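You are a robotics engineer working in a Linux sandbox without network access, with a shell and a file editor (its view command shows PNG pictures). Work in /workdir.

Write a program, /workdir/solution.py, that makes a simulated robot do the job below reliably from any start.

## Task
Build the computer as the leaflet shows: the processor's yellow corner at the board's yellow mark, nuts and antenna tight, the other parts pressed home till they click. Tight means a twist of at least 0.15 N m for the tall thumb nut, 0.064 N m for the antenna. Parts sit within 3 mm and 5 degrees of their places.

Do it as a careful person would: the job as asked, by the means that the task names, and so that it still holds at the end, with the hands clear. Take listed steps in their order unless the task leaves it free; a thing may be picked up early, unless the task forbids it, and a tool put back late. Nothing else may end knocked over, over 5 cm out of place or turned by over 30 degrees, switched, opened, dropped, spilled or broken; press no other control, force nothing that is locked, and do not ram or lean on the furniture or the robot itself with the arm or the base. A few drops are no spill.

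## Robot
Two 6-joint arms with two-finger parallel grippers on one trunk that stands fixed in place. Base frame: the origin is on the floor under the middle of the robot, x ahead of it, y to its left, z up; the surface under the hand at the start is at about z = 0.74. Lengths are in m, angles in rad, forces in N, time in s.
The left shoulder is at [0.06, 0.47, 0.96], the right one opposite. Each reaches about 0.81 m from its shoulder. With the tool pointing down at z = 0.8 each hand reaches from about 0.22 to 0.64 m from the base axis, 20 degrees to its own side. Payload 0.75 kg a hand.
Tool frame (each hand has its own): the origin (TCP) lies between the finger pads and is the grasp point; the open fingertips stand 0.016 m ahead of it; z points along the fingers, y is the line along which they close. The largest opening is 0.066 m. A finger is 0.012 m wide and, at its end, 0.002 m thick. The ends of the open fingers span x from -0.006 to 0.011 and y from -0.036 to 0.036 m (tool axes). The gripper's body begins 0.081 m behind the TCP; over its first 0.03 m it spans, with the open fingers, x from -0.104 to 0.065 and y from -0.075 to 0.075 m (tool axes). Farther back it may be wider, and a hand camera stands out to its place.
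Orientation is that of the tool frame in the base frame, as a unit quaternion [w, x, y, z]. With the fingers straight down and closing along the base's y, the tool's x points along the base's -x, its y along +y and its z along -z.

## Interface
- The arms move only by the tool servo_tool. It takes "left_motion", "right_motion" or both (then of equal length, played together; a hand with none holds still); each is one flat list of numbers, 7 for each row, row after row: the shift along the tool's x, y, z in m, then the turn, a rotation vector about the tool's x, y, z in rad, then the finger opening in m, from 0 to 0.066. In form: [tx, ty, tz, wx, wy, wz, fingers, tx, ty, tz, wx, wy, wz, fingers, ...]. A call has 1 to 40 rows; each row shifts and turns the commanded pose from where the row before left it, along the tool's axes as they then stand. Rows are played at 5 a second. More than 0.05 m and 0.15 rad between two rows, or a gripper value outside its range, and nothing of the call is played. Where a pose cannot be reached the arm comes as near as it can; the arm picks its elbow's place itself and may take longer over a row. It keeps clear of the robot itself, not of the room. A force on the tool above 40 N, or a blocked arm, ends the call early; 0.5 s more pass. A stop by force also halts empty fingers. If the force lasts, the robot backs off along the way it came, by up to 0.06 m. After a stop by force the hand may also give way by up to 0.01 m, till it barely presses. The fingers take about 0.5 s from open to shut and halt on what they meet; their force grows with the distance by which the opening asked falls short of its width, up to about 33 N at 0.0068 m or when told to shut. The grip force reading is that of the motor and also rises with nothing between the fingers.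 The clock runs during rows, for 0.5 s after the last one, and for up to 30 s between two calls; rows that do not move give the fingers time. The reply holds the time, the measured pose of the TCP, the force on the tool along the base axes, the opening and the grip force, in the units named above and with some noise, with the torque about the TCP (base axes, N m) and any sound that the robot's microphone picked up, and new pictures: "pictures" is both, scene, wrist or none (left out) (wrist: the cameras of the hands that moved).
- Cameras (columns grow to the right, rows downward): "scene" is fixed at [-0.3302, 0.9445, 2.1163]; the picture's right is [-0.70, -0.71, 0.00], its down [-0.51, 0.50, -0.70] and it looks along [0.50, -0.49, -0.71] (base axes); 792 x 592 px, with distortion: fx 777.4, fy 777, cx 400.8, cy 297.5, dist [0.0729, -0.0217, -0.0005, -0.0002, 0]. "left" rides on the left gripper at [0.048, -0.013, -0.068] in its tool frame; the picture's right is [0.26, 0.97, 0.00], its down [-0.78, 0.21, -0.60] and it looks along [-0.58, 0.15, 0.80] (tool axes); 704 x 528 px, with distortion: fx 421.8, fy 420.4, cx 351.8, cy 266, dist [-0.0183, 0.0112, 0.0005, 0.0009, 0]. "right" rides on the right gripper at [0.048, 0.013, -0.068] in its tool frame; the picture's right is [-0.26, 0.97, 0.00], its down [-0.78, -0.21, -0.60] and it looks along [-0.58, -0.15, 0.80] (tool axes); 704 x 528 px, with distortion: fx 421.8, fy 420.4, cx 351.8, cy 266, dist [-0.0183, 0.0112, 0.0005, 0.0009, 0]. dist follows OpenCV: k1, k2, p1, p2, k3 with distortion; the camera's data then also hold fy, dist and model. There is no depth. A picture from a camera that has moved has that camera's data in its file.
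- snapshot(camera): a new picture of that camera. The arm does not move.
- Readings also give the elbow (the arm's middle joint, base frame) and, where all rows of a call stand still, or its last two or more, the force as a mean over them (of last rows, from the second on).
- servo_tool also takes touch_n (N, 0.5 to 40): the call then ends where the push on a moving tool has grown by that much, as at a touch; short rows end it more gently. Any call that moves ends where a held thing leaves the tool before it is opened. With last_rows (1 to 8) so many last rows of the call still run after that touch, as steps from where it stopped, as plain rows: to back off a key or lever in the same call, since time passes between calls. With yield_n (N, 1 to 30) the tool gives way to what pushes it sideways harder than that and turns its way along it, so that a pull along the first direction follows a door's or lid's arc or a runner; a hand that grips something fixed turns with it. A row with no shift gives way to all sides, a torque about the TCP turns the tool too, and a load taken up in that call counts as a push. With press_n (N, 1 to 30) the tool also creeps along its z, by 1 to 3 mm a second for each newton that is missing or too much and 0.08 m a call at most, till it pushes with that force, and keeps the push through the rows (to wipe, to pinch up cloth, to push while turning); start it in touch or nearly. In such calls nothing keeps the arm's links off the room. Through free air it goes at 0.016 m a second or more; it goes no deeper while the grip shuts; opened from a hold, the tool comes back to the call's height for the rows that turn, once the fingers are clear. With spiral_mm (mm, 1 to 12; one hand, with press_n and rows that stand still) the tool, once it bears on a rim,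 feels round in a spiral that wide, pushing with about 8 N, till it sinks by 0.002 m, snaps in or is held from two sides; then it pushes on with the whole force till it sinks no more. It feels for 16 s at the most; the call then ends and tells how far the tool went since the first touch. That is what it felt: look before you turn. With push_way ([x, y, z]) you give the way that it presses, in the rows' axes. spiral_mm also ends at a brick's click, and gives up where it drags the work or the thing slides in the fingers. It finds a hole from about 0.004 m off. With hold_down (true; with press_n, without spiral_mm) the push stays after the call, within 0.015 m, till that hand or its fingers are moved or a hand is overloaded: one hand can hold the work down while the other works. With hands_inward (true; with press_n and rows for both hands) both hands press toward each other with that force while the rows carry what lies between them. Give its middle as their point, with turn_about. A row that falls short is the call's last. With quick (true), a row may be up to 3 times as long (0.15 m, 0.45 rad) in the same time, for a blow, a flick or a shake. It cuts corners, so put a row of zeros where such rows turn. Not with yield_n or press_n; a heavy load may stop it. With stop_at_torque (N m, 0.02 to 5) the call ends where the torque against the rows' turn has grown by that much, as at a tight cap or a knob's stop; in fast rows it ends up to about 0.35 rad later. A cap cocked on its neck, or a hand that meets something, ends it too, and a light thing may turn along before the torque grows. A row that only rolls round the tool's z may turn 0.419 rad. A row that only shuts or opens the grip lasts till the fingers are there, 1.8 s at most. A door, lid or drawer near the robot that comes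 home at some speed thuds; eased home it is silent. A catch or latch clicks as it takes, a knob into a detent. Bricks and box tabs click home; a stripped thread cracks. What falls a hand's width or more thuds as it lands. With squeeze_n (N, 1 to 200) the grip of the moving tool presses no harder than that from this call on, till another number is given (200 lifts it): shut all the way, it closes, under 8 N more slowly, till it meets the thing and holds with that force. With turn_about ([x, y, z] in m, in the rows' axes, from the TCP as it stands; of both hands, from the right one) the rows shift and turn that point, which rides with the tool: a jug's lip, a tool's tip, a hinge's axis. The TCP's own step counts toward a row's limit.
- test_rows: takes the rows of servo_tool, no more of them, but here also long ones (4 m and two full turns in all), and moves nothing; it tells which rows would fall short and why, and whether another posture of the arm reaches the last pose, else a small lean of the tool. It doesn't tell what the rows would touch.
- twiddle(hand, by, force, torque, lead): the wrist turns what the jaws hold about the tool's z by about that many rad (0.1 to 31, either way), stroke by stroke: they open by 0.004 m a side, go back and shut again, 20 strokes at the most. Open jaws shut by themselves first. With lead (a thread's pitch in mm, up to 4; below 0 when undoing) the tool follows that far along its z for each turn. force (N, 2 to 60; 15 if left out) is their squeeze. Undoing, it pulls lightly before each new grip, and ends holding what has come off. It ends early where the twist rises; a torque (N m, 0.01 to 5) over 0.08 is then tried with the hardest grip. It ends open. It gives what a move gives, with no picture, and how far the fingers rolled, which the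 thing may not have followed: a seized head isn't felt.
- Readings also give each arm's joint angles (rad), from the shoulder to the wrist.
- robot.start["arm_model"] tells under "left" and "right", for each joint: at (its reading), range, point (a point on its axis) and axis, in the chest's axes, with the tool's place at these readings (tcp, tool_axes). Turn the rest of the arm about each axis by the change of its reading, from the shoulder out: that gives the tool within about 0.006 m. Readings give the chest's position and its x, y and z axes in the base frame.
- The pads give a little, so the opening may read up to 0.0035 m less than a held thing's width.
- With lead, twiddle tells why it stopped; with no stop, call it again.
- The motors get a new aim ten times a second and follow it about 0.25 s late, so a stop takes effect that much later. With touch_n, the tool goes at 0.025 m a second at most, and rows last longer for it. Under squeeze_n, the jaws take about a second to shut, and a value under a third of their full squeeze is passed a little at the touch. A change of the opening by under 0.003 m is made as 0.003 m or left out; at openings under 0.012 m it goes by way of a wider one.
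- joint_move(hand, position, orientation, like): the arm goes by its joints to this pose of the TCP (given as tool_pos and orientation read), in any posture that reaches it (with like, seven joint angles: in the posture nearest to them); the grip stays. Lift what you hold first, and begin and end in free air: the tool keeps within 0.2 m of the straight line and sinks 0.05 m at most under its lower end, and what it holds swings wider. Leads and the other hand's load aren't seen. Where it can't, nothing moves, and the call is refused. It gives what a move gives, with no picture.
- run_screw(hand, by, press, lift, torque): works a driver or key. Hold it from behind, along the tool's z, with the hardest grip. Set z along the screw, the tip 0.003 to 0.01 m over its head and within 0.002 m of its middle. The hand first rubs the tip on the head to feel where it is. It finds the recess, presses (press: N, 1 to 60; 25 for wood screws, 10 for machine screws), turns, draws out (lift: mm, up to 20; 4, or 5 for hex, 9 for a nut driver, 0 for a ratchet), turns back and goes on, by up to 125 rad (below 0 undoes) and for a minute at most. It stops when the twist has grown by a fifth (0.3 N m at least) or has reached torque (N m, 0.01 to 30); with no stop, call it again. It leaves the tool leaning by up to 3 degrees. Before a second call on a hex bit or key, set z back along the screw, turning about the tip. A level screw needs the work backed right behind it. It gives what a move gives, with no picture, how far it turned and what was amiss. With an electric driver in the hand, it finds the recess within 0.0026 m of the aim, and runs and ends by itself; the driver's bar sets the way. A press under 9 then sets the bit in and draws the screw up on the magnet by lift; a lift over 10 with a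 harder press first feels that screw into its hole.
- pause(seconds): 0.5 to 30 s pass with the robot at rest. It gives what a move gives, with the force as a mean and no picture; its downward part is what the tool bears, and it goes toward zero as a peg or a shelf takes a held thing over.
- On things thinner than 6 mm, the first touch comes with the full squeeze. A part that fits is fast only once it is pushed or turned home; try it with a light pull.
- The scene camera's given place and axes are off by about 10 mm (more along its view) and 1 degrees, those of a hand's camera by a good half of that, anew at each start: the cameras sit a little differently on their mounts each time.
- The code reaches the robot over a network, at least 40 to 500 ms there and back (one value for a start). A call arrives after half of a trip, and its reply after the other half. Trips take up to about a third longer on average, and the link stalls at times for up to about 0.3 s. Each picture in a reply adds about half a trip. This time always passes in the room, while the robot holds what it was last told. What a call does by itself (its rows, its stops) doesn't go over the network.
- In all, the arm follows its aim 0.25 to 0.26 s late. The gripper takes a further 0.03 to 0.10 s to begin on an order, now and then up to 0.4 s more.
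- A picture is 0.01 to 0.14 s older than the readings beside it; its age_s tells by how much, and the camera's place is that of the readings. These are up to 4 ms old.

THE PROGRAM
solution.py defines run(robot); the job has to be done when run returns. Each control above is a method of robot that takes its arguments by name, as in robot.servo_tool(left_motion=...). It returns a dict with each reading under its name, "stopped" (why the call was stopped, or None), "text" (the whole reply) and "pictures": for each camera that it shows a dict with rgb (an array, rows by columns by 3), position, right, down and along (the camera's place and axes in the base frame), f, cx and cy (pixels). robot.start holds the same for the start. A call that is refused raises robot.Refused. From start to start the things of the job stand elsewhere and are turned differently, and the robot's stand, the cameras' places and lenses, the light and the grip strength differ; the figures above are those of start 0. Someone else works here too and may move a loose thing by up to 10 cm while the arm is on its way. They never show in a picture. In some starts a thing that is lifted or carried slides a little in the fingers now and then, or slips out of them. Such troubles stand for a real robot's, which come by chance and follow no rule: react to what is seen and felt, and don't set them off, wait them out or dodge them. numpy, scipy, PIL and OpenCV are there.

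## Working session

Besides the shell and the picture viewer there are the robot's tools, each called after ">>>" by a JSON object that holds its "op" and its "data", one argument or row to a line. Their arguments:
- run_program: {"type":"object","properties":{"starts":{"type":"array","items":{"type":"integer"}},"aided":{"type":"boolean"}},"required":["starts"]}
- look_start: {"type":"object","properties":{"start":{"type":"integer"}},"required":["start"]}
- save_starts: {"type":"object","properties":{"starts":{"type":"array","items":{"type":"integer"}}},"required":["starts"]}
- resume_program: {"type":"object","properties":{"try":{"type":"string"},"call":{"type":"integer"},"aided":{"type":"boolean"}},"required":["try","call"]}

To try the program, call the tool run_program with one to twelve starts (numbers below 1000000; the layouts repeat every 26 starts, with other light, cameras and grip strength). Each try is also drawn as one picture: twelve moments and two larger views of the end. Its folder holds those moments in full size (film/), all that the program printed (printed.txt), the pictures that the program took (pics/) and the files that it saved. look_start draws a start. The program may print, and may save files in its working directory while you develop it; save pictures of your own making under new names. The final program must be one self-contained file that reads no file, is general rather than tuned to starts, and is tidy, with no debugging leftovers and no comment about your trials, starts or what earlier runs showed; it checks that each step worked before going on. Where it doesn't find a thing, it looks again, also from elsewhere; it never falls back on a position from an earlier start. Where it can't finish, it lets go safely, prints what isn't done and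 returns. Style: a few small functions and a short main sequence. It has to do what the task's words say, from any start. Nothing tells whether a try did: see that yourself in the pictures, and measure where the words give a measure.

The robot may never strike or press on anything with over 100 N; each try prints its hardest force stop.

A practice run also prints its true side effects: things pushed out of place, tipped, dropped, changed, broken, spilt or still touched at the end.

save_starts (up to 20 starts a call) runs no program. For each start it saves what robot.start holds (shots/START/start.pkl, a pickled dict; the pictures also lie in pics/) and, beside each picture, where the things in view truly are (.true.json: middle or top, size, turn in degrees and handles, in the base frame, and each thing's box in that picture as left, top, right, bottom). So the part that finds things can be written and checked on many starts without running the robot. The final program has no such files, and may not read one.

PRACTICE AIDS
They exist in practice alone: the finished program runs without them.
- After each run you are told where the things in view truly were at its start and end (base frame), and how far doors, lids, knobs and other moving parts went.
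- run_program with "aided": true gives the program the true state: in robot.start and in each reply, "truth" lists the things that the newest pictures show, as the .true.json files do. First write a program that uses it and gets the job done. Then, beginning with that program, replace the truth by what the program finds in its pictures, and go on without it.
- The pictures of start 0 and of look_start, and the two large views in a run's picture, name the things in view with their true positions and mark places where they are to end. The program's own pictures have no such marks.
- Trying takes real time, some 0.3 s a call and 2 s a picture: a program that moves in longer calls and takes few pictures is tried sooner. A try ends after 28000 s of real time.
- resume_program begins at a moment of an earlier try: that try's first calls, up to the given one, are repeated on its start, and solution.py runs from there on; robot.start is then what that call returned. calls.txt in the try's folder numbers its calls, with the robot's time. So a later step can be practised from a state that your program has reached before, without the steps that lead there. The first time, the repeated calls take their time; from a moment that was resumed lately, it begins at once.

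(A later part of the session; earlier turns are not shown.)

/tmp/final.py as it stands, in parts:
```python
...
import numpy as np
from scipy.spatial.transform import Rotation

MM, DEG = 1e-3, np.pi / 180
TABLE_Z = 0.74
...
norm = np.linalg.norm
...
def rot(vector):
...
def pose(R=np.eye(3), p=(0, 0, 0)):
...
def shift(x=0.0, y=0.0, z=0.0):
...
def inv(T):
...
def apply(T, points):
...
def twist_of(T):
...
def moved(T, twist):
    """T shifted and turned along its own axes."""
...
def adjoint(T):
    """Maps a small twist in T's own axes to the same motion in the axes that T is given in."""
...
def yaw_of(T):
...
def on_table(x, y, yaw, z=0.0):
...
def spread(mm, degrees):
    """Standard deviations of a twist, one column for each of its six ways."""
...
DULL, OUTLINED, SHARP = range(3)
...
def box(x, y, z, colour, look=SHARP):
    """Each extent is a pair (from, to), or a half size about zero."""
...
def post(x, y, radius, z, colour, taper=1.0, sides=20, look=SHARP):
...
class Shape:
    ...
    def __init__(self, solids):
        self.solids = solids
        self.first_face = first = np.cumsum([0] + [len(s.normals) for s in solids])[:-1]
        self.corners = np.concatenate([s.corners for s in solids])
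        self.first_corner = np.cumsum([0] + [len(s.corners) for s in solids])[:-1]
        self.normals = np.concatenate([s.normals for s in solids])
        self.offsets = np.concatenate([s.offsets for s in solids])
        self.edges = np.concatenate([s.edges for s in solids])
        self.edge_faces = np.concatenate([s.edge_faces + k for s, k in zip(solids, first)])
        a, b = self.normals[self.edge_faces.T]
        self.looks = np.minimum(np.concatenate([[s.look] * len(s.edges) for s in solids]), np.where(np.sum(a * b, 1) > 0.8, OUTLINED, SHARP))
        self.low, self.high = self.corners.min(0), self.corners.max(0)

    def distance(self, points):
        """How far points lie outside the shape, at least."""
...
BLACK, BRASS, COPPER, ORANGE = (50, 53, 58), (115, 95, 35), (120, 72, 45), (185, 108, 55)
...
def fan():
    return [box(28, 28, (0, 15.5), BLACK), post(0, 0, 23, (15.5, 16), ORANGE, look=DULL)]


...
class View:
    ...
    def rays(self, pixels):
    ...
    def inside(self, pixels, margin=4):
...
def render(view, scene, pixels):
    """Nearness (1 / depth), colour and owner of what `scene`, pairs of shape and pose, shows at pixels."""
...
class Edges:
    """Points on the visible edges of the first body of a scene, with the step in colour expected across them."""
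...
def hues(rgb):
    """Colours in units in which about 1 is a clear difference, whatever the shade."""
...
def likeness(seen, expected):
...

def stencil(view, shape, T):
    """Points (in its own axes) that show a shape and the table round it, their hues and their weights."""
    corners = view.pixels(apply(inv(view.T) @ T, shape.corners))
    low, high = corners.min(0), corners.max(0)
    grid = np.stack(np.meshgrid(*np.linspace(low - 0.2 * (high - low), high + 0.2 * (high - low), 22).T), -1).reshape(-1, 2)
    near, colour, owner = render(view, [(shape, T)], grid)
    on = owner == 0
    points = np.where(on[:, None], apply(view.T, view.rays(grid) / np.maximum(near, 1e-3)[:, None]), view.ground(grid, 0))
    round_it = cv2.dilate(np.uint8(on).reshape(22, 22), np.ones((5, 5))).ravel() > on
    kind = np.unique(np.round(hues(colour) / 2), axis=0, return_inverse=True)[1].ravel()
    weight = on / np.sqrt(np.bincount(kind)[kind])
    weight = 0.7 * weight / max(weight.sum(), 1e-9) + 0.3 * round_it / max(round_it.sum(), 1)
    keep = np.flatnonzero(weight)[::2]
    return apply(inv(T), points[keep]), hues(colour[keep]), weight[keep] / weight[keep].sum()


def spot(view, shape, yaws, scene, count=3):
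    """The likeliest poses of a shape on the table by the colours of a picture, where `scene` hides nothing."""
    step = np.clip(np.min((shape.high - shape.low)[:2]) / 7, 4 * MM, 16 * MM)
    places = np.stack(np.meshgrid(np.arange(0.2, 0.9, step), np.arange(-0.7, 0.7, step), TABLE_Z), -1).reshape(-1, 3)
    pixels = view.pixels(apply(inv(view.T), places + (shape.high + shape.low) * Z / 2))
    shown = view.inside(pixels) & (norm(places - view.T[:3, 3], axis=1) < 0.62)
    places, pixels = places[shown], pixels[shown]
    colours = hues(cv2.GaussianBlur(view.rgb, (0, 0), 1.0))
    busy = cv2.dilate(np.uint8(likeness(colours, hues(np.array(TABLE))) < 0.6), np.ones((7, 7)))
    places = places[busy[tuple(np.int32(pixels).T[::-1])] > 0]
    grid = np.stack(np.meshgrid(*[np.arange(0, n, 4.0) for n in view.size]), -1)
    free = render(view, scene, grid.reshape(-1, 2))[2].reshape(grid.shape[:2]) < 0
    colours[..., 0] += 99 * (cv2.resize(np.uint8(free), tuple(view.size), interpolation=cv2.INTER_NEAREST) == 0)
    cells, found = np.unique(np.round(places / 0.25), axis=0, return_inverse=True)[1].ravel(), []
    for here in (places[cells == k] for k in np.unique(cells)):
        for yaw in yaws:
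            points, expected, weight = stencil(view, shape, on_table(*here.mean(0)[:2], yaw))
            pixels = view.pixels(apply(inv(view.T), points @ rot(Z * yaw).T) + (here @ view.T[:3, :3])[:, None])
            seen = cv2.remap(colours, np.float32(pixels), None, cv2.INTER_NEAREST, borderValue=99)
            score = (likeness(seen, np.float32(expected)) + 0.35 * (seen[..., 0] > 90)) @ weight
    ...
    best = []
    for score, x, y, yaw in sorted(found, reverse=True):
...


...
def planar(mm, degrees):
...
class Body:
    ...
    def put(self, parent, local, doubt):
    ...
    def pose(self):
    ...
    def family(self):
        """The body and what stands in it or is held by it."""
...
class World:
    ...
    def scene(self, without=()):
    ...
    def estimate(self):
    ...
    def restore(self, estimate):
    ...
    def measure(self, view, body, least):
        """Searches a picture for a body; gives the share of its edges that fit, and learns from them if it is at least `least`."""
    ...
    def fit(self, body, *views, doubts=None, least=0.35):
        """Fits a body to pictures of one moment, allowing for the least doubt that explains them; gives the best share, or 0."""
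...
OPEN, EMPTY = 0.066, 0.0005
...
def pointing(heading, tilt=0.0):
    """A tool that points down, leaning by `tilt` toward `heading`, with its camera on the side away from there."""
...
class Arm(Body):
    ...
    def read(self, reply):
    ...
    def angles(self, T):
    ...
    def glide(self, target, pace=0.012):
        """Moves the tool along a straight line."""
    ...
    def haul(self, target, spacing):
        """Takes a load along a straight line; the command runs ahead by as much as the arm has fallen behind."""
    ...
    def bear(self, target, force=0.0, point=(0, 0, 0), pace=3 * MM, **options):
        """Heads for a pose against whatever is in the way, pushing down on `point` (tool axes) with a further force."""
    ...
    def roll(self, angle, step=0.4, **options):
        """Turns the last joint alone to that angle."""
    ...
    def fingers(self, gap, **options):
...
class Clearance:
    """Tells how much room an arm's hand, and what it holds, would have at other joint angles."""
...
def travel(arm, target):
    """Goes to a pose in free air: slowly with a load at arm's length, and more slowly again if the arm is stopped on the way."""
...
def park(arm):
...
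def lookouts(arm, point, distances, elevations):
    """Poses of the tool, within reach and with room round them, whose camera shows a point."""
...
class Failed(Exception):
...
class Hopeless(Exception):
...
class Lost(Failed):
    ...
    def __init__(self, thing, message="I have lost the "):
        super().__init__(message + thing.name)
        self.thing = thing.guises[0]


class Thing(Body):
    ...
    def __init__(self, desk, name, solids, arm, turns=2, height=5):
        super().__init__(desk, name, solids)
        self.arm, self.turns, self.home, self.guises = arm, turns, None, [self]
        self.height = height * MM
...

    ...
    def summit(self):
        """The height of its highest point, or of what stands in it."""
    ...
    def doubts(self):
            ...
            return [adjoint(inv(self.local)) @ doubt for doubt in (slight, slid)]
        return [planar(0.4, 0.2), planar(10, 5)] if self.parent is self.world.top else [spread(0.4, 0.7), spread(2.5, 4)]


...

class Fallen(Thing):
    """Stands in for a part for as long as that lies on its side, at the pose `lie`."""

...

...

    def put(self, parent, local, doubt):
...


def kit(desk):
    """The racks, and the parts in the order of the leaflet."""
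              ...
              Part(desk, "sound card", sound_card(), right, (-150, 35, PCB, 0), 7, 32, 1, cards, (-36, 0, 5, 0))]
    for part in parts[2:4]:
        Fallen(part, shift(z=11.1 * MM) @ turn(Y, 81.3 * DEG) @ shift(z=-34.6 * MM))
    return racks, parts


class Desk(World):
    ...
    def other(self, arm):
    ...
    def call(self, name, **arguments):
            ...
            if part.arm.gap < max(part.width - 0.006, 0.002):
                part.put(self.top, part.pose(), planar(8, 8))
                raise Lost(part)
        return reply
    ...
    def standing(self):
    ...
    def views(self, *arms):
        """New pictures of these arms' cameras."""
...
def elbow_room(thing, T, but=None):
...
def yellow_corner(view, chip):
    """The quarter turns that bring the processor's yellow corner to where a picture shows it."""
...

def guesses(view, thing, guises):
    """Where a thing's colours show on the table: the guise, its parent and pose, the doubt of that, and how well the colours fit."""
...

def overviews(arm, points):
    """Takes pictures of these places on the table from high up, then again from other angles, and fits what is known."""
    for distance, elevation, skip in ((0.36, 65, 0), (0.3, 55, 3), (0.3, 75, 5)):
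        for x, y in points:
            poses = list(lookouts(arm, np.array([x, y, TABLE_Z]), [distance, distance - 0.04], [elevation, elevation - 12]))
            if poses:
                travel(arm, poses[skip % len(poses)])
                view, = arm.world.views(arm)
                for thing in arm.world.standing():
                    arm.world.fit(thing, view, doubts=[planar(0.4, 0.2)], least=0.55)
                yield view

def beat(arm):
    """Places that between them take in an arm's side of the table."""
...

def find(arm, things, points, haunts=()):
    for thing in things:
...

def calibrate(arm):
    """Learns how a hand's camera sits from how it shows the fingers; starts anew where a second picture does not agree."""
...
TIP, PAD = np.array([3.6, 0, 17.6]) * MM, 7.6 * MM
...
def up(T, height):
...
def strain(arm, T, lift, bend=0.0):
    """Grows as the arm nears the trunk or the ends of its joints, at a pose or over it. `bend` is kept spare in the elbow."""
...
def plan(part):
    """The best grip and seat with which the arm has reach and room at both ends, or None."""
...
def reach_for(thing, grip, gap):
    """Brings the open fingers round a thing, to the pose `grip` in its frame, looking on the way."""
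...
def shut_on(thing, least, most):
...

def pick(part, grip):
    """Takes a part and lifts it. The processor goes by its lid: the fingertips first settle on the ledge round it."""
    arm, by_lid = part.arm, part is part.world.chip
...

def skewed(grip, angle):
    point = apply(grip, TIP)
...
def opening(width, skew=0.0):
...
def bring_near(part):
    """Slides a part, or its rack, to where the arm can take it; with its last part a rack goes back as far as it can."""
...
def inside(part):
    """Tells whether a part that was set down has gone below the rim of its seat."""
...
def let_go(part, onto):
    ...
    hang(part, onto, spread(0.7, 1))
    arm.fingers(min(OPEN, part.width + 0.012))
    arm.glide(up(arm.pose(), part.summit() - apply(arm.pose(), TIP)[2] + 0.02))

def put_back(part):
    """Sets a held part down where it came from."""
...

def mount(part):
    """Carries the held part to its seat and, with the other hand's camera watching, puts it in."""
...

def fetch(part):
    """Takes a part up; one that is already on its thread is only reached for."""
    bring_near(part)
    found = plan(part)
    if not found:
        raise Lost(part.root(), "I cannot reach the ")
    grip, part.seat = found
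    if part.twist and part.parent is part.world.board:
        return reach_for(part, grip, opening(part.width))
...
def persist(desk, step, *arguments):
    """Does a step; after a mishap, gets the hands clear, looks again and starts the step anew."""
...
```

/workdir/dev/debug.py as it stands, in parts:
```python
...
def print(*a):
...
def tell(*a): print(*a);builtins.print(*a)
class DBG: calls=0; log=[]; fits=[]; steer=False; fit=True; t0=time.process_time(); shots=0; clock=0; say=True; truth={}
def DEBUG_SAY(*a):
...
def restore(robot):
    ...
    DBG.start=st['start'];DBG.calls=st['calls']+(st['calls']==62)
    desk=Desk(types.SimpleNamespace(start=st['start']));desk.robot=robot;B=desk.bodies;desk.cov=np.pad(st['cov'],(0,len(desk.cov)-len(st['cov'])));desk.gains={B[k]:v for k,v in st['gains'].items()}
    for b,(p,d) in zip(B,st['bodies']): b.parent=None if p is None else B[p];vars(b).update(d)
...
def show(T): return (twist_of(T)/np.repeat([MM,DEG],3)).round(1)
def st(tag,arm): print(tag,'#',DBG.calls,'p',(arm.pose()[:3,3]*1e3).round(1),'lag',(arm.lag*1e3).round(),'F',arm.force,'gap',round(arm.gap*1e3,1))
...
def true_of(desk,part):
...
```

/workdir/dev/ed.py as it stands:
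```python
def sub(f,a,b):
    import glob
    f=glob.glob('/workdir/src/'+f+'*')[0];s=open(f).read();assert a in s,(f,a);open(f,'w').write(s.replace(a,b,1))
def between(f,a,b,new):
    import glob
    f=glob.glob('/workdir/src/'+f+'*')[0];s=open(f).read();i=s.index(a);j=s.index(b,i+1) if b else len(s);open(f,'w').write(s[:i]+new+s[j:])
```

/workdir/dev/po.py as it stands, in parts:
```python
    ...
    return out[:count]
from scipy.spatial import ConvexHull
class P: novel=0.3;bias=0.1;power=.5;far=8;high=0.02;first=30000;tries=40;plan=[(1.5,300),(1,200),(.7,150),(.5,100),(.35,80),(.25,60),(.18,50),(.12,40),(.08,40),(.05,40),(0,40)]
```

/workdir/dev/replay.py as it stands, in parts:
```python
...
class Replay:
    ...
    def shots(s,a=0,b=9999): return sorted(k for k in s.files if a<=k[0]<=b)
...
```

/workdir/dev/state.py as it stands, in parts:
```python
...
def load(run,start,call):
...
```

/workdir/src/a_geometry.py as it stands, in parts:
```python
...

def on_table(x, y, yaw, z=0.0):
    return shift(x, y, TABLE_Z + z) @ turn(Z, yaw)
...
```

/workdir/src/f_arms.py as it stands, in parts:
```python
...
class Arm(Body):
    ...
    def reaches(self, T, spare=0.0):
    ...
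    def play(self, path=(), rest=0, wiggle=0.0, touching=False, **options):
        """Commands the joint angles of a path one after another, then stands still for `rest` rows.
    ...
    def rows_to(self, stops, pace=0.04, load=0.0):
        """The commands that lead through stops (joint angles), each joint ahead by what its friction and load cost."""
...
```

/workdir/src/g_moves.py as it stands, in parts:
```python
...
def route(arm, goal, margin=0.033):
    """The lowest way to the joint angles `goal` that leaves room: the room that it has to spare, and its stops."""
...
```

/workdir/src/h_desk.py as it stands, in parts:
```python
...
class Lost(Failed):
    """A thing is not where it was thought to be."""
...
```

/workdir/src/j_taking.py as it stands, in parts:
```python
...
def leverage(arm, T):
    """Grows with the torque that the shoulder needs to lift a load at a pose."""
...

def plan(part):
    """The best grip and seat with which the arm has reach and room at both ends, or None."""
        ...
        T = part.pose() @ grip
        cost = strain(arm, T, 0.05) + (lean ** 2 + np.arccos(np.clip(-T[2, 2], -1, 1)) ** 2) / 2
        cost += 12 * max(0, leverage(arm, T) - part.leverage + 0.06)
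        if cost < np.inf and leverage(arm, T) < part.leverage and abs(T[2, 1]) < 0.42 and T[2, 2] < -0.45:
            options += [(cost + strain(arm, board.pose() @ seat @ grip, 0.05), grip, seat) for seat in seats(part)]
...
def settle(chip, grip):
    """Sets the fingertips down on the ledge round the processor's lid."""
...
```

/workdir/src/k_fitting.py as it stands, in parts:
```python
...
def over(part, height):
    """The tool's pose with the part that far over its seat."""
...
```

View /workdir/dev/s.png

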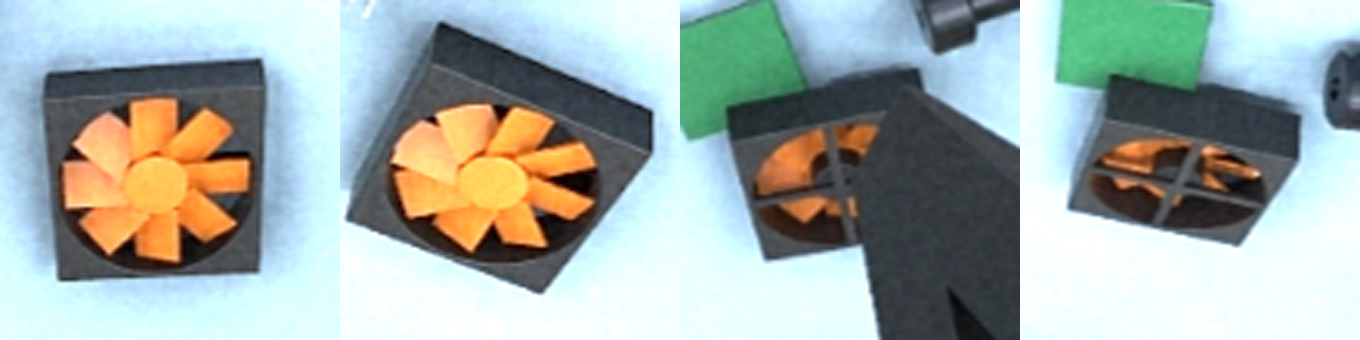

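```bash
cd /workdir && cp -r src /tmp/src_before_drop && python3 - <<'EOF'
exec(open('/workdir/dev/ed.py').read())
sub('c',"""    return [box(28, 28, (0, 15.5), BLACK), post(0, 0, 23, (15.5, 16), ORANGE, look=DULL)]""",
"""    struts = [box(x, y, (0, 0.1), BLACK, DULL) for x, y in ((25, 2), (2, 25), (8, 8))]
    return struts + [box(28, 28, (0.2, 15.5), BLACK), post(0, 0, 23, (15.5, 16), ORANGE, look=DULL), post(0, 0, 23, (0.1, 0.2), COPPER, look=DULL)]""")

# vision
between('d',"def stencil(view","def stencil(view","") if False else None
s=open('/workdir/src/d_vision.py').read()
s+='''

class Novelty:
    """Rates poses of a shape by how much of a picture it explains that `scene` does not."""

    def __init__(self, view, shape, scene):
        grid = np.stack(np.meshgrid(*[np.arange(0, n, 2.0) for n in view.size]), -1)
        near, colour, _ = render(view, scene, grid.reshape(-1, 2))
        seen, expected = hues(cv2.GaussianBlur(view.rgb, (0, 0), 1.0)[::2, ::2]), hues(colour).reshape(*grid.shape[:2], 3)
        known = np.max([likeness(seen, np.roll(expected, by, (0, 1))) for by in itertools.product((-2, 0, 2), repeat=2)], 0)
        turns = Rotation.random(150, 0).as_matrix()
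        points, colours, areas = zip(*(aspect(view, shape, R) for R in turns))
        palette, kinds = np.unique(np.round(np.concatenate(colours)), axis=0, return_inverse=True)
        self.view, self.near, self.ways = view, near.reshape(known.shape), turns[:, 2]
        self.points, self.kinds, self.areas = np.float32(points), kinds.reshape(len(turns), -1), areas / np.mean(areas)
        self.gains = np.float32([np.sqrt(likeness(seen, hue)) - 1.3 * known + 0.2 for hue in palette])

    def __call__(self, R, middles):
        C = inv(self.view.T)
        R, middles = np.float32(C[:3, :3] @ R), np.float32(apply(C, middles))
        k = np.argmax(np.einsum("nij,ni->nj", R, middles) @ self.ways.T, 1)
        points = self.points[k] @ R.transpose(0, 2, 1) + middles[:, None]
        pixels = self.view.pixels(points)
        shown = self.view.inside(pixels)
        u, v = np.int32(pixels * shown[..., None] / 2 + 0.5).transpose(2, 0, 1)
        shown &= self.near[v, u] * (points[..., 2] - 4 * MM) < 1
        return np.mean(self.gains[self.kinds[k], v, u] * shown, 1) * self.areas[k] * (0.3 / np.maximum(middles[:, 2], 0.2)) ** 2


def aspect(view, shape, R):
    """Points that show a shape turned by R in the camera's axes, from its middle; their hues; and the area that it covers."""
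    C = shift(z=0.3) @ pose(R) @ shift(*-shape.middle)
    corners = view.pixels(apply(C, shape.corners))
    pixels = np.random.default_rng(0).uniform(corners.min(0), corners.max(0), (500, 2))
    near, colour, owner = render(view, [(shape, view.T @ C)], pixels)
    on = np.resize(np.flatnonzero(owner == 0), 80)
    points = apply(inv(C), view.rays(pixels[on]) / near[on, None]) - shape.middle
    return points, hues(colour[on]), np.mean(owner == 0) * np.prod(np.ptp(corners, axis=0))


def pick_out(ratings, shape, around, flat):
    """The best rated poses of a shape near a place, on the table or over it: lying flat on one of its sides, or else anyhow."""
    rng, size, tries = np.random.default_rng(len(ratings)), norm(shape.high - shape.low), 40
    corners, R = shape.corners[ConvexHull(shape.corners).vertices] - shape.middle, Rotation.random(800 * tries, rng)
    if flat:
        R = Rotation.from_rotvec(rng.uniform(-np.pi, np.pi, (len(R), 1)) * Z) * Rotation.create_group("O")[rng.integers(24, size=len(R))]
    R, places = R.as_matrix(), np.c_[rng.normal(around, 0.06, (len(R), 2)), rng.uniform(-0.04, 0.05, len(R))]
    for step in 1.5 * 0.7 ** np.arange(11):
        places[:, 2] = np.maximum(places[:, 2], 0)
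        middles = places + Z * (TABLE_Z - (R[:, 2] @ corners.T).min(1, keepdims=True))
        score = np.mean([rate(R, middles) for rate in ratings], 0) - 8 * norm(places[:, :2] - around, axis=1) ** 2
        best = np.argmax(score.reshape(-1, tries), 1) + np.arange(0, len(R), tries)
        best = best[np.argsort(-score[best])[:int(35 + 180 * step)]]
        found, best = [(score[k], pose(R[k], middles[k])) for k in best], np.repeat(best, tries)
        noise = rng.normal(size=(len(best), 6)) * step * np.resize(np.linspace(0, 1, tries), len(best))[:, None]
        R, places = Rotation.from_rotvec(noise[:, 3:] * (Z if flat else 1)).as_matrix() @ R[best], places[best] + noise[:, :3] * size * 0.3
    distinct = []
    for score, T in found:
        if all(norm((T - U)[:3, 3]) > size / 6 or T[:3, 2] @ U[:3, 2] < 0.93 for _, U in distinct):
            distinct.append((score, T))
    return [(score, T @ shift(*-shape.middle)) for score, T in distinct[:4]]
'''
open('/workdir/src/d_vision.py','w').write(s)
sub('a',"from scipy.spatial.transform","from scipy.spatial import ConvexHull\nfrom scipy.spatial.transform")
sub('b',"        self.low, self.high = self.corners.min(0), self.corners.max(0)\n","        self.low, self.high = self.corners.min(0), self.corners.max(0)\n        self.middle = (self.low + self.high) / 2\n")
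sub('d',"places + (shape.high + shape.low) * Z / 2","places + shape.middle * Z")

# desk
sub('h',"self.thing = thing.guises[0]","self.thing = thing")
sub('h',"self.arm, self.turns, self.home, self.guises = arm, turns, None, [self]","self.arm, self.turns, self.home, self.fallen = arm, turns, None, False")
sub('h',"""        return [planar(0.4, 0.2), planar(10, 5)] if self.parent is self.world.top else [spread(0.4, 0.7), spread(2.5, 4)]""",
"""        if self.parent is self.world.top and not self.fallen:
            return [planar(0.4, 0.2), planar(10, 5)]
        return [spread(0.4, 0.7), spread(2.5, 4)]""")
between('h',"class Fallen","def kit(","")
between('h',"    for part in parts[2:4]:","    return racks, parts","")
sub('h',"                part.put(self.top, part.pose(), planar(8, 8))\n","                part.put(self.top, part.pose(), spread(8, 8))\n")

# finding
between('i',"def guesses(","def overviews(",'''def guesses(view, thing):
    """The poses on the table at which a thing's colours show, and how well they fit."""
    shape, scene, view.T = thing.whole(), thing.world.scene(), view.camera.pose()
    for score, T in spot(view, shape, np.arange(0, 360 / (thing.turns or 360), 15) * DEG, scene, 4):
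        shown, whole = Edges(view, [(shape, T)] + scene), Edges(view, [(shape, T)], margin=-300)
        if score > 0.5 and elbow_room(thing, T) > -0.012 and shown.count > 0.7 * whole.count:
            yield score, T


def recognise(view, thing, options, doubt, least):
    """Of some rated poses for a thing, takes the one at which its edges fit a picture best, if they fit at any."""
    desk, best = thing.world, -np.inf
    before = after = desk.estimate()
    for score, T in list(options):
        thing.put(desk.top, T, doubt)
        share = desk.measure(view, thing, least)
        DEBUG_SAY("recognise", thing.name, share, float(score), T[:3, 3], round(yaw_of(T) / DEG), round(np.arccos(T[2, 2]) / DEG))
        if share >= least and share + score > best:
            best, after = share + score, desk.estimate()
        desk.restore(before)
    desk.restore(after)
    if thing.known() and thing in (desk.chip, desk.chip_stand) and thing.pose()[2, 2] > 0.5:
        thing.put(desk.top, thing.local @ yellow_corner(view, desk.chip), doubt)
        desk.fit(thing, view)
    thing.home = thing.local


def look(arm, target):
    """Takes a picture from a pose, and fits what stands on the table to it."""
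    travel(arm, target)
    view, = arm.world.views(arm)
    for thing in arm.world.standing():
        if not thing.fallen:
            arm.world.fit(thing, view, doubts=[planar(0.4, 0.2)], least=0.55)
    return view


''')
between('i',"def overviews(","def beat(",'''def overviews(arm, points):
    """Takes pictures of these places on the table from high up, then again from other angles."""
    for distance, elevation, skip in ((0.36, 65, 0), (0.3, 55, 3), (0.3, 75, 5)):
        for x, y in points:
            poses = list(lookouts(arm, np.array([x, y, TABLE_Z]), [distance, distance - 0.04], [elevation, elevation - 12]))
            if poses:
                yield look(arm, poses[skip % len(poses)])


''')
between('i',"def find(arm","def calibrate(",'''def find(arm, things, points):
    for thing in things:
        thing.put(arm.world.top, None, spread(0, 0))
    for view in overviews(arm, points):
        for thing in things:
            if not thing.known():
                recognise(view, thing, guesses(view, thing), planar(30 if thing is arm.world.board else 8, 8), 0.55)
        if all(thing.known() for thing in things):
            return
    raise Hopeless("I cannot find the " + ", ".join(thing.name for thing in things if not thing.known()))


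def find_fallen(part):
    """Looks for a fallen part from ever new sides, till a picture bears out the pose that those before it gave."""
    desk, arm, ratings, ways = part.world, part.arm, [], [Z]
    around = point = apply(part.pose(), part.shape.middle)[:2]
    part.fallen, part.local, doubt = True, None, adjoint(shift(*part.shape.middle)) @ spread(3, 6)
    park(desk.other(arm))
    for count in range(8):
        poses = list(lookouts(arm, np.r_[point, TABLE_Z + 0.02], (0.24, 0.28) if part.known() else (0.3, 0.34), (48, 60, 72)))
        sides = [(T @ arm.camera.local)[:3, 3] - np.r_[point, TABLE_Z] for T in poses]
        if not poses:
            break
        k = np.argmin([max(np.dot(ways, side)) / norm(side) for side in sides])
        view, ways = look(arm, poses[k]), ways + [sides[k] / norm(sides[k])]
        if count > 2 and part.known() and desk.fit(part, view, doubts=[doubt / 3], least=0.55):
            return
        part.local = None
        ratings.append(Novelty(view, part.shape, desk.scene()))
        options = [(2 * score, T) for flat in (True, False) for score, T in pick_out(ratings, part.shape, around, flat) if score > 0.15]
        recognise(view, part, options, doubt, 0.4)
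        point = apply(part.pose(), part.shape.middle)[:2] if part.known() else around
        DEBUG_FOUND(part)
    part.local = None
    raise Hopeless("I cannot find the " + part.name)


def find_again(thing):
    """Searches round a thing's last place. The home of a rack that someone has moved moves along."""
    if isinstance(thing, Part) and thing.origin:
        return find_fallen(thing)
    desk, last, home = thing.world, thing.pose(), thing.home
    arm, (x, y) = desk.other(thing.arm) if len(thing.arm.family()) > 1 else thing.arm, last[:2, 3]
    find(arm, [thing], [(x, y), (x - 0.08, y + 0.05), (x + 0.06, y - 0.05), *beat(arm)])
    if not isinstance(thing, Part):
        thing.home = thing.local @ inv(last) @ home


''')

# taking
between('j',"def pick(part","def skewed(",'''def pick(part, grip, width):
    """Takes a part across that width and lifts it. The processor goes by its lid."""
    arm, by_lid = part.arm, part is part.world.chip and width == part.width
    reach_for(part, up(grip, 1.7 * MM * by_lid), opening(width))
    if by_lid:
        settle(part, grip)
    shut_on(part, width, 1.2 * MM)
    held = moved(grip, twist_of(inv(part.pose() @ grip) @ arm.pose()) * (1, 0, not by_lid, 0, 1, 0))
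    part.put(arm, inv(held), adjoint(held) @ spread((1.0, 0.5, 1.0), (1, 1.5, 1)))
    low = arm.pose()
    arm.haul(up(low, 0.036), 0.013)
    if (arm.pose() - low)[2, 3] < 0.015:
        part.leverage = leverage(arm, low) - 0.03
        arm.bear(low)
        let_go(part, part.origin[0])
        raise Failed("the arm cannot lift the " + part.name + " so far out")


''')
sub('k',"    arm.fingers(min(OPEN, part.width + 0.012))\n    arm.glide(up(arm.pose(), part.summit()","    arm.fingers(max(part.width, arm.gap) + 0.012)\n    arm.glide(up(arm.pose(), part.summit()")
sub('k',"def mount(part):",'''def any_grips(part):
    """Grips from all round a fallen part, just clear of what it lies on: each with its turn about the fingers' line, and its width."""
    T = part.pose()
    floor, heart = apply(T, part.shape.corners)[:, 2].min(), shift(z=min(part.height + PAD, 0.87 * part.shape.high[2]))
    for heading, angle in itertools.product(np.arange(0, 360, 90 if part.turns else 15) * DEG, np.arange(-180, 180, 5) * DEG):
        width = np.ptp(part.shape.corners @ rot(Z * heading)[:, 1])
        tool = T @ heart @ pointing(heading, angle) @ shift(z=PAD - TIP[2])
        if width < OPEN - 3 * MM and tool[2, 2] < -0.45 and abs(tool[2, 1]) < 0.42:
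            tips = apply(tool, [TIP + (x, y, 0) for x in (-5 * MM, 5 * MM) for y in (-width / 2, width / 2)])
            yield inv(T) @ up(tool, max(0, floor + 0.7 * MM - tips[:, 2].min())), width


def turn_over(part):
    """Takes a fallen part anyhow and sets it down on a free spot, as nearly upright as the hand can; tells whether it could."""
    arm, desk, options = part.arm, part.world, []
    spots = [on_table(x, y * arm.sign, 0) for x in np.arange(0.32, 0.56, 0.02) for y in np.arange(0.1, 0.52, 0.02)]
    spot = max(spots, key=lambda T: min(elbow_room(part, T), 0.07) - 0.15 * norm(T[:2, 3] - (0.44, 0.32 * arm.sign)))
    room = Clearance(arm, [part], OPEN)
    downs = [spot @ shift(z=0.018) @ pointing(*angles) @ shift(*-TIP) for angles in itertools.product(np.arange(0, 360, 30) * DEG, np.arange(-50, 61, 5) * DEG)]
    downs = [(strain(arm, T, 0.05), T) for T in downs if strain(arm, T, 0.05) < np.inf and room(arm.angles(T)) > 5 * MM]
    for grip, width in any_grips(part):
        cost = strain(arm, part.pose() @ grip, 0.05) + 2 * (part.pose() @ grip)[2, 1] ** 2 + 0.3 * (part.pose() @ grip)[2, 2]
        if cost < np.inf and Clearance(arm, [part], opening(width))(arm.angles(part.pose() @ grip)) > -1 * MM:
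            options += [(cost + more + 8 * np.arccos(np.clip((T @ inv(grip))[2, 2], -1, 1)), grip, width, T @ inv(grip)) for more, T in downs]
    if not options:
        return False
    cost, grip, width, place = min(options, key=lambda option: option[0])
    part.origin = desk.top, up(place, TABLE_Z - apply(place, part.shape.corners)[:, 2].min())
    DEBUG_SAY("turn over", cost, show(part.pose() @ grip), "width", width, "to", show(place), np.arccos(np.clip(place[2, 2], -1, 1)) / DEG, show(place @ grip))
    pick(part, grip, width)
    put_back(part)
    find_fallen(part)
    return True


def mount(part):''')
between('l',"def fetch(part","    found = plan(part)",'''def fetch(part):
    """Takes a part up; one that is already on its thread is only reached for."""
    for _ in range(3 * part.fallen):
        if plan(part) or not turn_over(part):
            break
    if part.pose()[2, 2] > 0.99:
        bring_near(part)
''')
sub('l',"    pick(part, grip)\n","    pick(part, grip, part.width)\n")
EOF
cat >> dev/debug.py <<'EOF'
def DEBUG_FOUND(part): print('   . found',part.name,*((show(part.pose()),round(np.arccos(np.clip(part.pose()[2,2],-1,1))/DEG),*true_of(part.world,part)) if part.known() else ['nothing']))
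EOF
cat dev/final.py dev/lint.py; grep -n "guises\|Fallen\|haunt" src/*
```

```text
"final.py [out]: writes the program without the debug hooks"
import os,re,sys
src=''.join(open('/workdir/src/'+f).read() for f in sorted(os.listdir('/workdir/src')) if f.endswith('.py'))
src=src.replace('DEBUG_TELL("mishap", error)','print("Trying again:", error)')
out=[l for l in src.split('\n') if not re.match(r'\s*(DEBUG\w*\(|st\(|before = offset\(part\)$)',l)]
src=re.sub(r'\btell\(','print(','\n'.join(out))
assert 'DEBUG' not in src
compile(src,'solution.py','exec')
open(sys.argv[1] if sys.argv[1:] else '/workdir/solution.py','w').write(src)
import symtable,builtins
src=open('/workdir/solution.py').read()
def walk(s):
    for x in s.get_symbols():
        if x.is_global() and x.is_referenced() and x.get_name() not in G and not hasattr(builtins,x.get_name()): print('undefined',s.get_name(),x.get_name())
    for c in s.get_children(): walk(c)
S=symtable.symtable(src,'s','exec');G={x.get_name() for x in S.get_symbols() if x.is_assigned() or x.is_imported() or x.is_namespace()};walk(S)
```

```bash
cd /workdir && python3 - <<'EOF'
exec(open('/workdir/dev/ed.py').read())
sub('j',"    part.put(arm, inv(held), adjoint(held) @ spread((1.0, 0.5, 1.0), (1, 1.5, 1)))\n    low = arm.pose()\n","    part.put(arm, inv(held), adjoint(held) @ spread((1.0, 0.5, 1.0), (1, 1.5, 1)))\n    part.fallen, low = False, arm.pose()\n")
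EOF
cat > dev/xd.py <<'EOF'
WHICH=[0,1,2,3,4]
_mount=mount
def mount(part):
    if getattr(part,'tossed',0)>=1: return _mount(part)
    part.tossed=getattr(part,'tossed',0)+1;arm=part.arm;rng=np.random.default_rng(int(abs(part.pose()[0,3])*1e7))
    path=arm.rows_to(route(arm,arm.angles(over(part,part.depth+0.032)))[1],0.035);n=max(1,int(rng.uniform(.1,.9)*len(path)))
    arm.play(path[:n]);arm.grip=min(OPEN,arm.gap+.012);at=part.pose();arm.play(path[n:n+2],rest=3)
    part.put(arm.world.top,part.pose(),spread(8,8));tell('DROPPED',part.name,show(at)[:3])
    raise Lost(part)
def build(desk):
    for part in [desk.parts[k] for k in WHICH]:
        DEBUG_SAY("=====", part.name)
        try: persist(desk, install, part)
        except (Failed, Hopeless) as e:
            tell('SKIP',part.name,e)
            if part in desk.parts[:2]: raise
            persist(desk,hands_off,desk)
EOF
python3 dev/make.py dev/xd.py && python3 dev/lint.py && cat > /tmp/t.py <<'EOF'
exec(open('/workdir/dev/replay.py').read())
import time
DBG.draw=False;DBG.fit=False;DBG.say=True
import builtins
globals()['print']=builtins.print
rows=pickle.load(open(f'/workdir/dev/landed61.pkl','rb'))
for r in rows:
    if (r['start'],r['name']) not in ((324,'processor'),(323,'fan'),(324,'fan'),(323,'thumb nut'),(322,'heat sink'),(325,'flash stick'),(325,'antenna')): continue
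    ratings=[]
    for k in r['ks']:
        R=Replay(61,r['start'],k);n,side=R.shots(k,k)[0];v=R.view(n,side);desk=R.desk
        part=[p for p in desk.parts if p.name==r['name'] and not p.known()][-1]
        ratings.append(Novelty(v,part.shape,desk.scene()))
    t=time.time();DBG.say=False
    options = [(2 * score, T) for flat in (True, False) for score, T in pick_out(ratings, part.shape, r['at'][:2], flat) if score > 0.15]
    recognise(v,part,options,adjoint(shift(*part.shape.middle)) @ spread(3, 6),.4)
    print(r['start'],r['name'],r['truth']['tilt'],'found',np.arccos(part.pose()[2,2])/DEG,(apply(part.pose(),part.shape.middle)-r['truth']['centre'])*1e3,time.time()-t,'plan',bool(plan(part)))
    DBG.say=True;pick=put_back=find_fallen=lambda *a:0;t=time.time()
    print(turn_over(part),time.time()-t)
EOF
python3 /tmp/t.py
```

```text
Traceback (most recent call last):
  File "/tmp/t.py", line 11, in <module>
    R=Replay(61,r['start'],k);n,side=R.shots(k,k)[0];v=R.view(n,side);desk=R.desk
  File "<string>", line 6, in __init__
  File "<string>", line 10, in load
  File "<string>", line 64, in restore
ValueError: index can't contain negative values
```

```bash
cd /workdir && python3 - <<'EOF'
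s=open('dev/debug.py').read()
s=s.replace("desk.cov=np.pad(st['cov'],(0,len(desk.cov)-len(st['cov'])))","desk.cov=st['cov'][:len(desk.cov),:len(desk.cov)].copy()")
open('dev/debug.py','w').write(s)
EOF
python3 /tmp/t.py
```

```text
322 heat sink 90 found 90.72213356060956 [ 2.786 -4.149  1.269] 2.0881454944610596 plan False
   . turn over 0.7635 [345.3 -76.6 759.7  13.1 128.7  -6.1] width 0.062 to [ 440.  -326.5  748.9    0.     0.    -0. ] 0.0 [ 440.  -334.1  769.2 -104.1 -104.1  -37.9]
True 0.6628174781799316
323 thumb nut 82 found 80.97412170527762 [-4.132  6.367 -0.183] 1.936882734298706 plan True
   . turn over 1.353 [452.6 416.1 759.2 149.3 -14.4  35.6] width 0.0209 to [ 360.   463.4  731.     0.     0.  -165. ] 0.0 [360.  471.2 772.1  97.5  97.5 -45.5]
True 1.3178162574768066
323 thumb nut 0 found 90.04771310725594 [-14.11   -1.797  12.497] 2.008500337600708 plan True
   . turn over 0.6175 [ 473.5  431.2  780.7   49.3 -137.8   16.1] width 0.0209 to [440.  444.2 730.7  -0.    0.   90. ] 0.0 [440.  452.4 771.   94.2  94.2 -49. ]
True 1.673677921295166
323 fan 90 found 96.29135479712825 [-7.241  8.664  3.708] 1.968648910522461 plan True
   . turn over 0.7337 [ 490.3  205.2  779.3  103.5 -112.9   41.5] width 0.056 to [440.  464.8 753.3  -0.   -0.  -90. ] 0.0 [440.  473.4 769.9  90.7  90.7 -52.4]
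True 0.8001844882965088
324 processor 180 found 176.47421022057648 [-2.027 -3.28   0.119] 2.0180482864379883 plan False
   . turn over 11.6163 [582.8 160.9 758.2  94.5  91.3 -46.1] width 0.0398 to [ 360.7  481.9  761.9   -0.  -109.6  142.8] 75.0 [360.  495.8 766.6  97.5 -97.5  45.5]
True 0.9156529903411865<string>:1305: RuntimeWarning: invalid value encountered in arccos
Traceback (most recent call last):
  File "/tmp/t.py", line 16, in <module>
    recognise(v,part,options,adjoint(shift(*part.shape.middle)) @ spread(3, 6),.4)
    ~~~~~~~~~^^^^^^^^^^^^^^^^^^^^^^^^^^^^^^^^^^^^^^^^^^^^^^^^^^^^^^^^^^^^^^^^^^^^^
  File "<string>", line 1305, in recognise
ValueError: cannot convert float NaN to integer
```

```bash
cd /workdir && python3 - <<'EOF'
exec(open('/workdir/dev/ed.py').read())
sub('i',"round(np.arccos(T[2, 2]) / DEG))","round(tilt_of(T) / DEG))")
sub('a',"def on_table(","def tilt_of(T):\n    return np.arccos(np.clip(T[2, 2], -1, 1))\n\n\ndef on_table(")
sub('j',"(lean ** 2 + np.arccos(np.clip(-T[2, 2], -1, 1)) ** 2) / 2","(lean ** 2 + (np.pi - tilt_of(T)) ** 2) / 2")
between('k',"def any_grips(","def mount(",'''def any_grips(part):
    """Grips from all round a fallen part, just clear of what it lies on, with their cost and the width held."""
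    arm, T = part.arm, part.pose()
    floor, heart = apply(T, part.shape.corners)[:, 2].min(), shift(z=min(part.height + PAD, 0.87 * part.shape.high[2]))
    for heading in np.arange(0, 360, 90 if part.turns else 15) * DEG:
        width = np.ptp(part.shape.corners @ rot(Z * heading)[:, 1])
        room = Clearance(arm, [part], opening(width))
        for angle in np.arange(-180, 180, 5) * DEG if width < OPEN - 3 * MM else ():
            tool = T @ heart @ pointing(heading, angle) @ shift(z=PAD - TIP[2])
            tips = apply(tool, [TIP + (x, y, 0) for x in (-5 * MM, 5 * MM) for y in (-width / 2, width / 2)])
            tool = up(tool, max(0, floor + 0.7 * MM - tips[:, 2].min()))
            if from_above(tool) and strain(arm, tool, 0.05) < np.inf and room(arm.angles(tool)) > -1 * MM:
                yield strain(arm, tool, 0.05) + 2 * tool[2, 1] ** 2 + 0.3 * tool[2, 2], inv(T) @ tool, width


def turn_over(part):
    """Takes a fallen part anyhow and sets it down on a free spot, as nearly upright as the hand can; tells whether it could."""
    arm, room = part.arm, Clearance(part.arm, [part], OPEN)
    spots = [on_table(x, y * arm.sign, 0) for x in np.arange(0.32, 0.56, 0.02) for y in np.arange(0.1, 0.52, 0.02)]
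    spot = max(spots, key=lambda T: min(elbow_room(part, T), 0.07) - 0.15 * norm(T[:2, 3] - (0.44, 0.32 * arm.sign)))
    downs = [up(spot, 0.03) @ pointing(heading * DEG, lean * DEG) for heading in range(0, 360, 30) for lean in range(-50, 61, 5)]
    downs = [(strain(arm, T, 0.05), T) for T in downs]
    options = [(cost + more + 8 * tilt_of(T @ inv(grip)), grip, width, T @ inv(grip)) for cost, grip, width in any_grips(part) for more, T in downs]
    for cost, grip, width, place in sorted(options, key=lambda option: option[0]):
        place = up(place, TABLE_Z - apply(place, part.shape.corners)[:, 2].min())
        if cost < np.inf and arm.reaches(place @ grip) and room(arm.angles(place @ grip)) > -1 * MM and room(arm.angles(up(place @ grip, 0.01))) > 0.007:
            DEBUG_SAY("turn over", cost, show(part.pose() @ grip), "width", width, "to", show(place), tilt_of(place) / DEG, show(place @ grip))
            part.origin = part.world.top, place
            pick(part, grip, width)
            put_back(part)
            find_fallen(part)
            return True


''')
sub('j',"def plan(part):",'''def from_above(T):
    """Tells whether the tool points down enough, with its fingers about level."""
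    return T[2, 2] < -0.45 and abs(T[2, 1]) < 0.42


def plan(part):''')
sub('j',"abs(T[2, 1]) < 0.42 and T[2, 2] < -0.45:","from_above(T):")
sub('k',"room(arm.angles(place @ grip)) > -1 * MM and room(arm.angles(up(place @ grip, 0.01))) > 0.007:","room(arm.angles(place @ grip)) > 3 * MM:")
EOF
python3 /tmp/t.py
```

```text
322 heat sink 90 found 90.72213356060956 [ 2.786 -4.149  1.269] 2.2298262119293213 plan False
   . turn over 0.7632 [345.3 -76.6 759.7  13.1 128.7  -6.1] width 0.062 to [ 443.8 -326.6  740.     0.     0.  -150. ] 0.0 [ 440.  -320.   760.2  132.4  -76.4   48.2]
True 0.2618439197540283
323 thumb nut 82 found 80.97412170527762 [-4.132  6.367 -0.183] 2.0130457878112793 plan True
   . turn over 1.3718 [452.6 416.1 759.2 149.3 -14.4  35.6] width 0.0209 to [ 360.   452.3  740.     0.     0.  -165. ] 0.0 [360.  460.  781.   97.5  97.5 -45.5]
True 0.5773887634277344
323 thumb nut 0 found 90.04771310725594 [-14.11   -1.797  12.497] 2.076162099838257 plan True
   . turn over 0.6165 [ 473.5  431.2  780.7   49.3 -137.8   16.1] width 0.0209 to [440.  431.8 740.   -0.    0.   90. ] 0.0 [440.  440.  780.3  94.2  94.2 -49. ]
True 1.025050401687622
323 fan 90 found 96.29135479712825 [-7.241  8.664  3.708] 2.0018179416656494 plan True
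   . turn over 1.3214 [ 490.3  205.2  779.3  103.5 -112.9   41.5] width 0.056 to [440.  452.8 742.2   3.9   3.9 -89.9] 5.0 [440.  460.  759.5  94.2  94.2 -49. ]
True 0.3676917552947998
324 processor 180 found 176.47421022057648 [-2.027 -3.28   0.119] 2.0173654556274414 plan False
   . turn over 11.6164 [582.8 160.9 758.2  94.5  91.3 -46.1] width 0.0398 to [ 360.7  466.1  759.1   -0.  -109.6  142.8] 75.0 [360.  480.  763.8  97.5 -97.5  45.5]
True 0.4474160671234131
324 fan 174 found 178.57378686691996 [-161.232  -58.961   23.761] 2.0879998207092285 plan False
   . turn over 9.428 [464.3 126.5 777.3 101.  -84.5  56.6] width 0.056 to [380.  500.6 764.1  46.7 -46.7  80.9] 60.0 [380.  500.  774.5  90.7  90.7 -52.4]
True 0.5328261852264404Traceback (most recent call last):
  File "/tmp/t.py", line 17, in <module>
    print(r['start'],r['name'],r['truth']['tilt'],'found',np.arccos(part.pose()[2,2])/DEG,(apply(part.pose(),part.shape.middle)-r['truth']['centre'])*1e3,time.time()-t,'plan',bool(plan(part)))
                                                                    ~~~~~~~~~^^
  File "<string>", line 725, in pose
ValueError: matmul: Input operand 1 does not have enough dimensions (has 0, gufunc core with signature (n?,k),(k,m?)->(n?,m?) requires 1)
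```

```bash
cd /workdir && python3 - <<'EOF'
exec(open('/workdir/dev/ed.py').read())
sub('k',"room(arm.angles(place @ grip)) > 3 * MM:","room(arm.angles(place @ grip)) > 0:")
EOF
python3 dev/make.py dev/xd.py && python3 dev/lint.py
```

```text
(no output)
```

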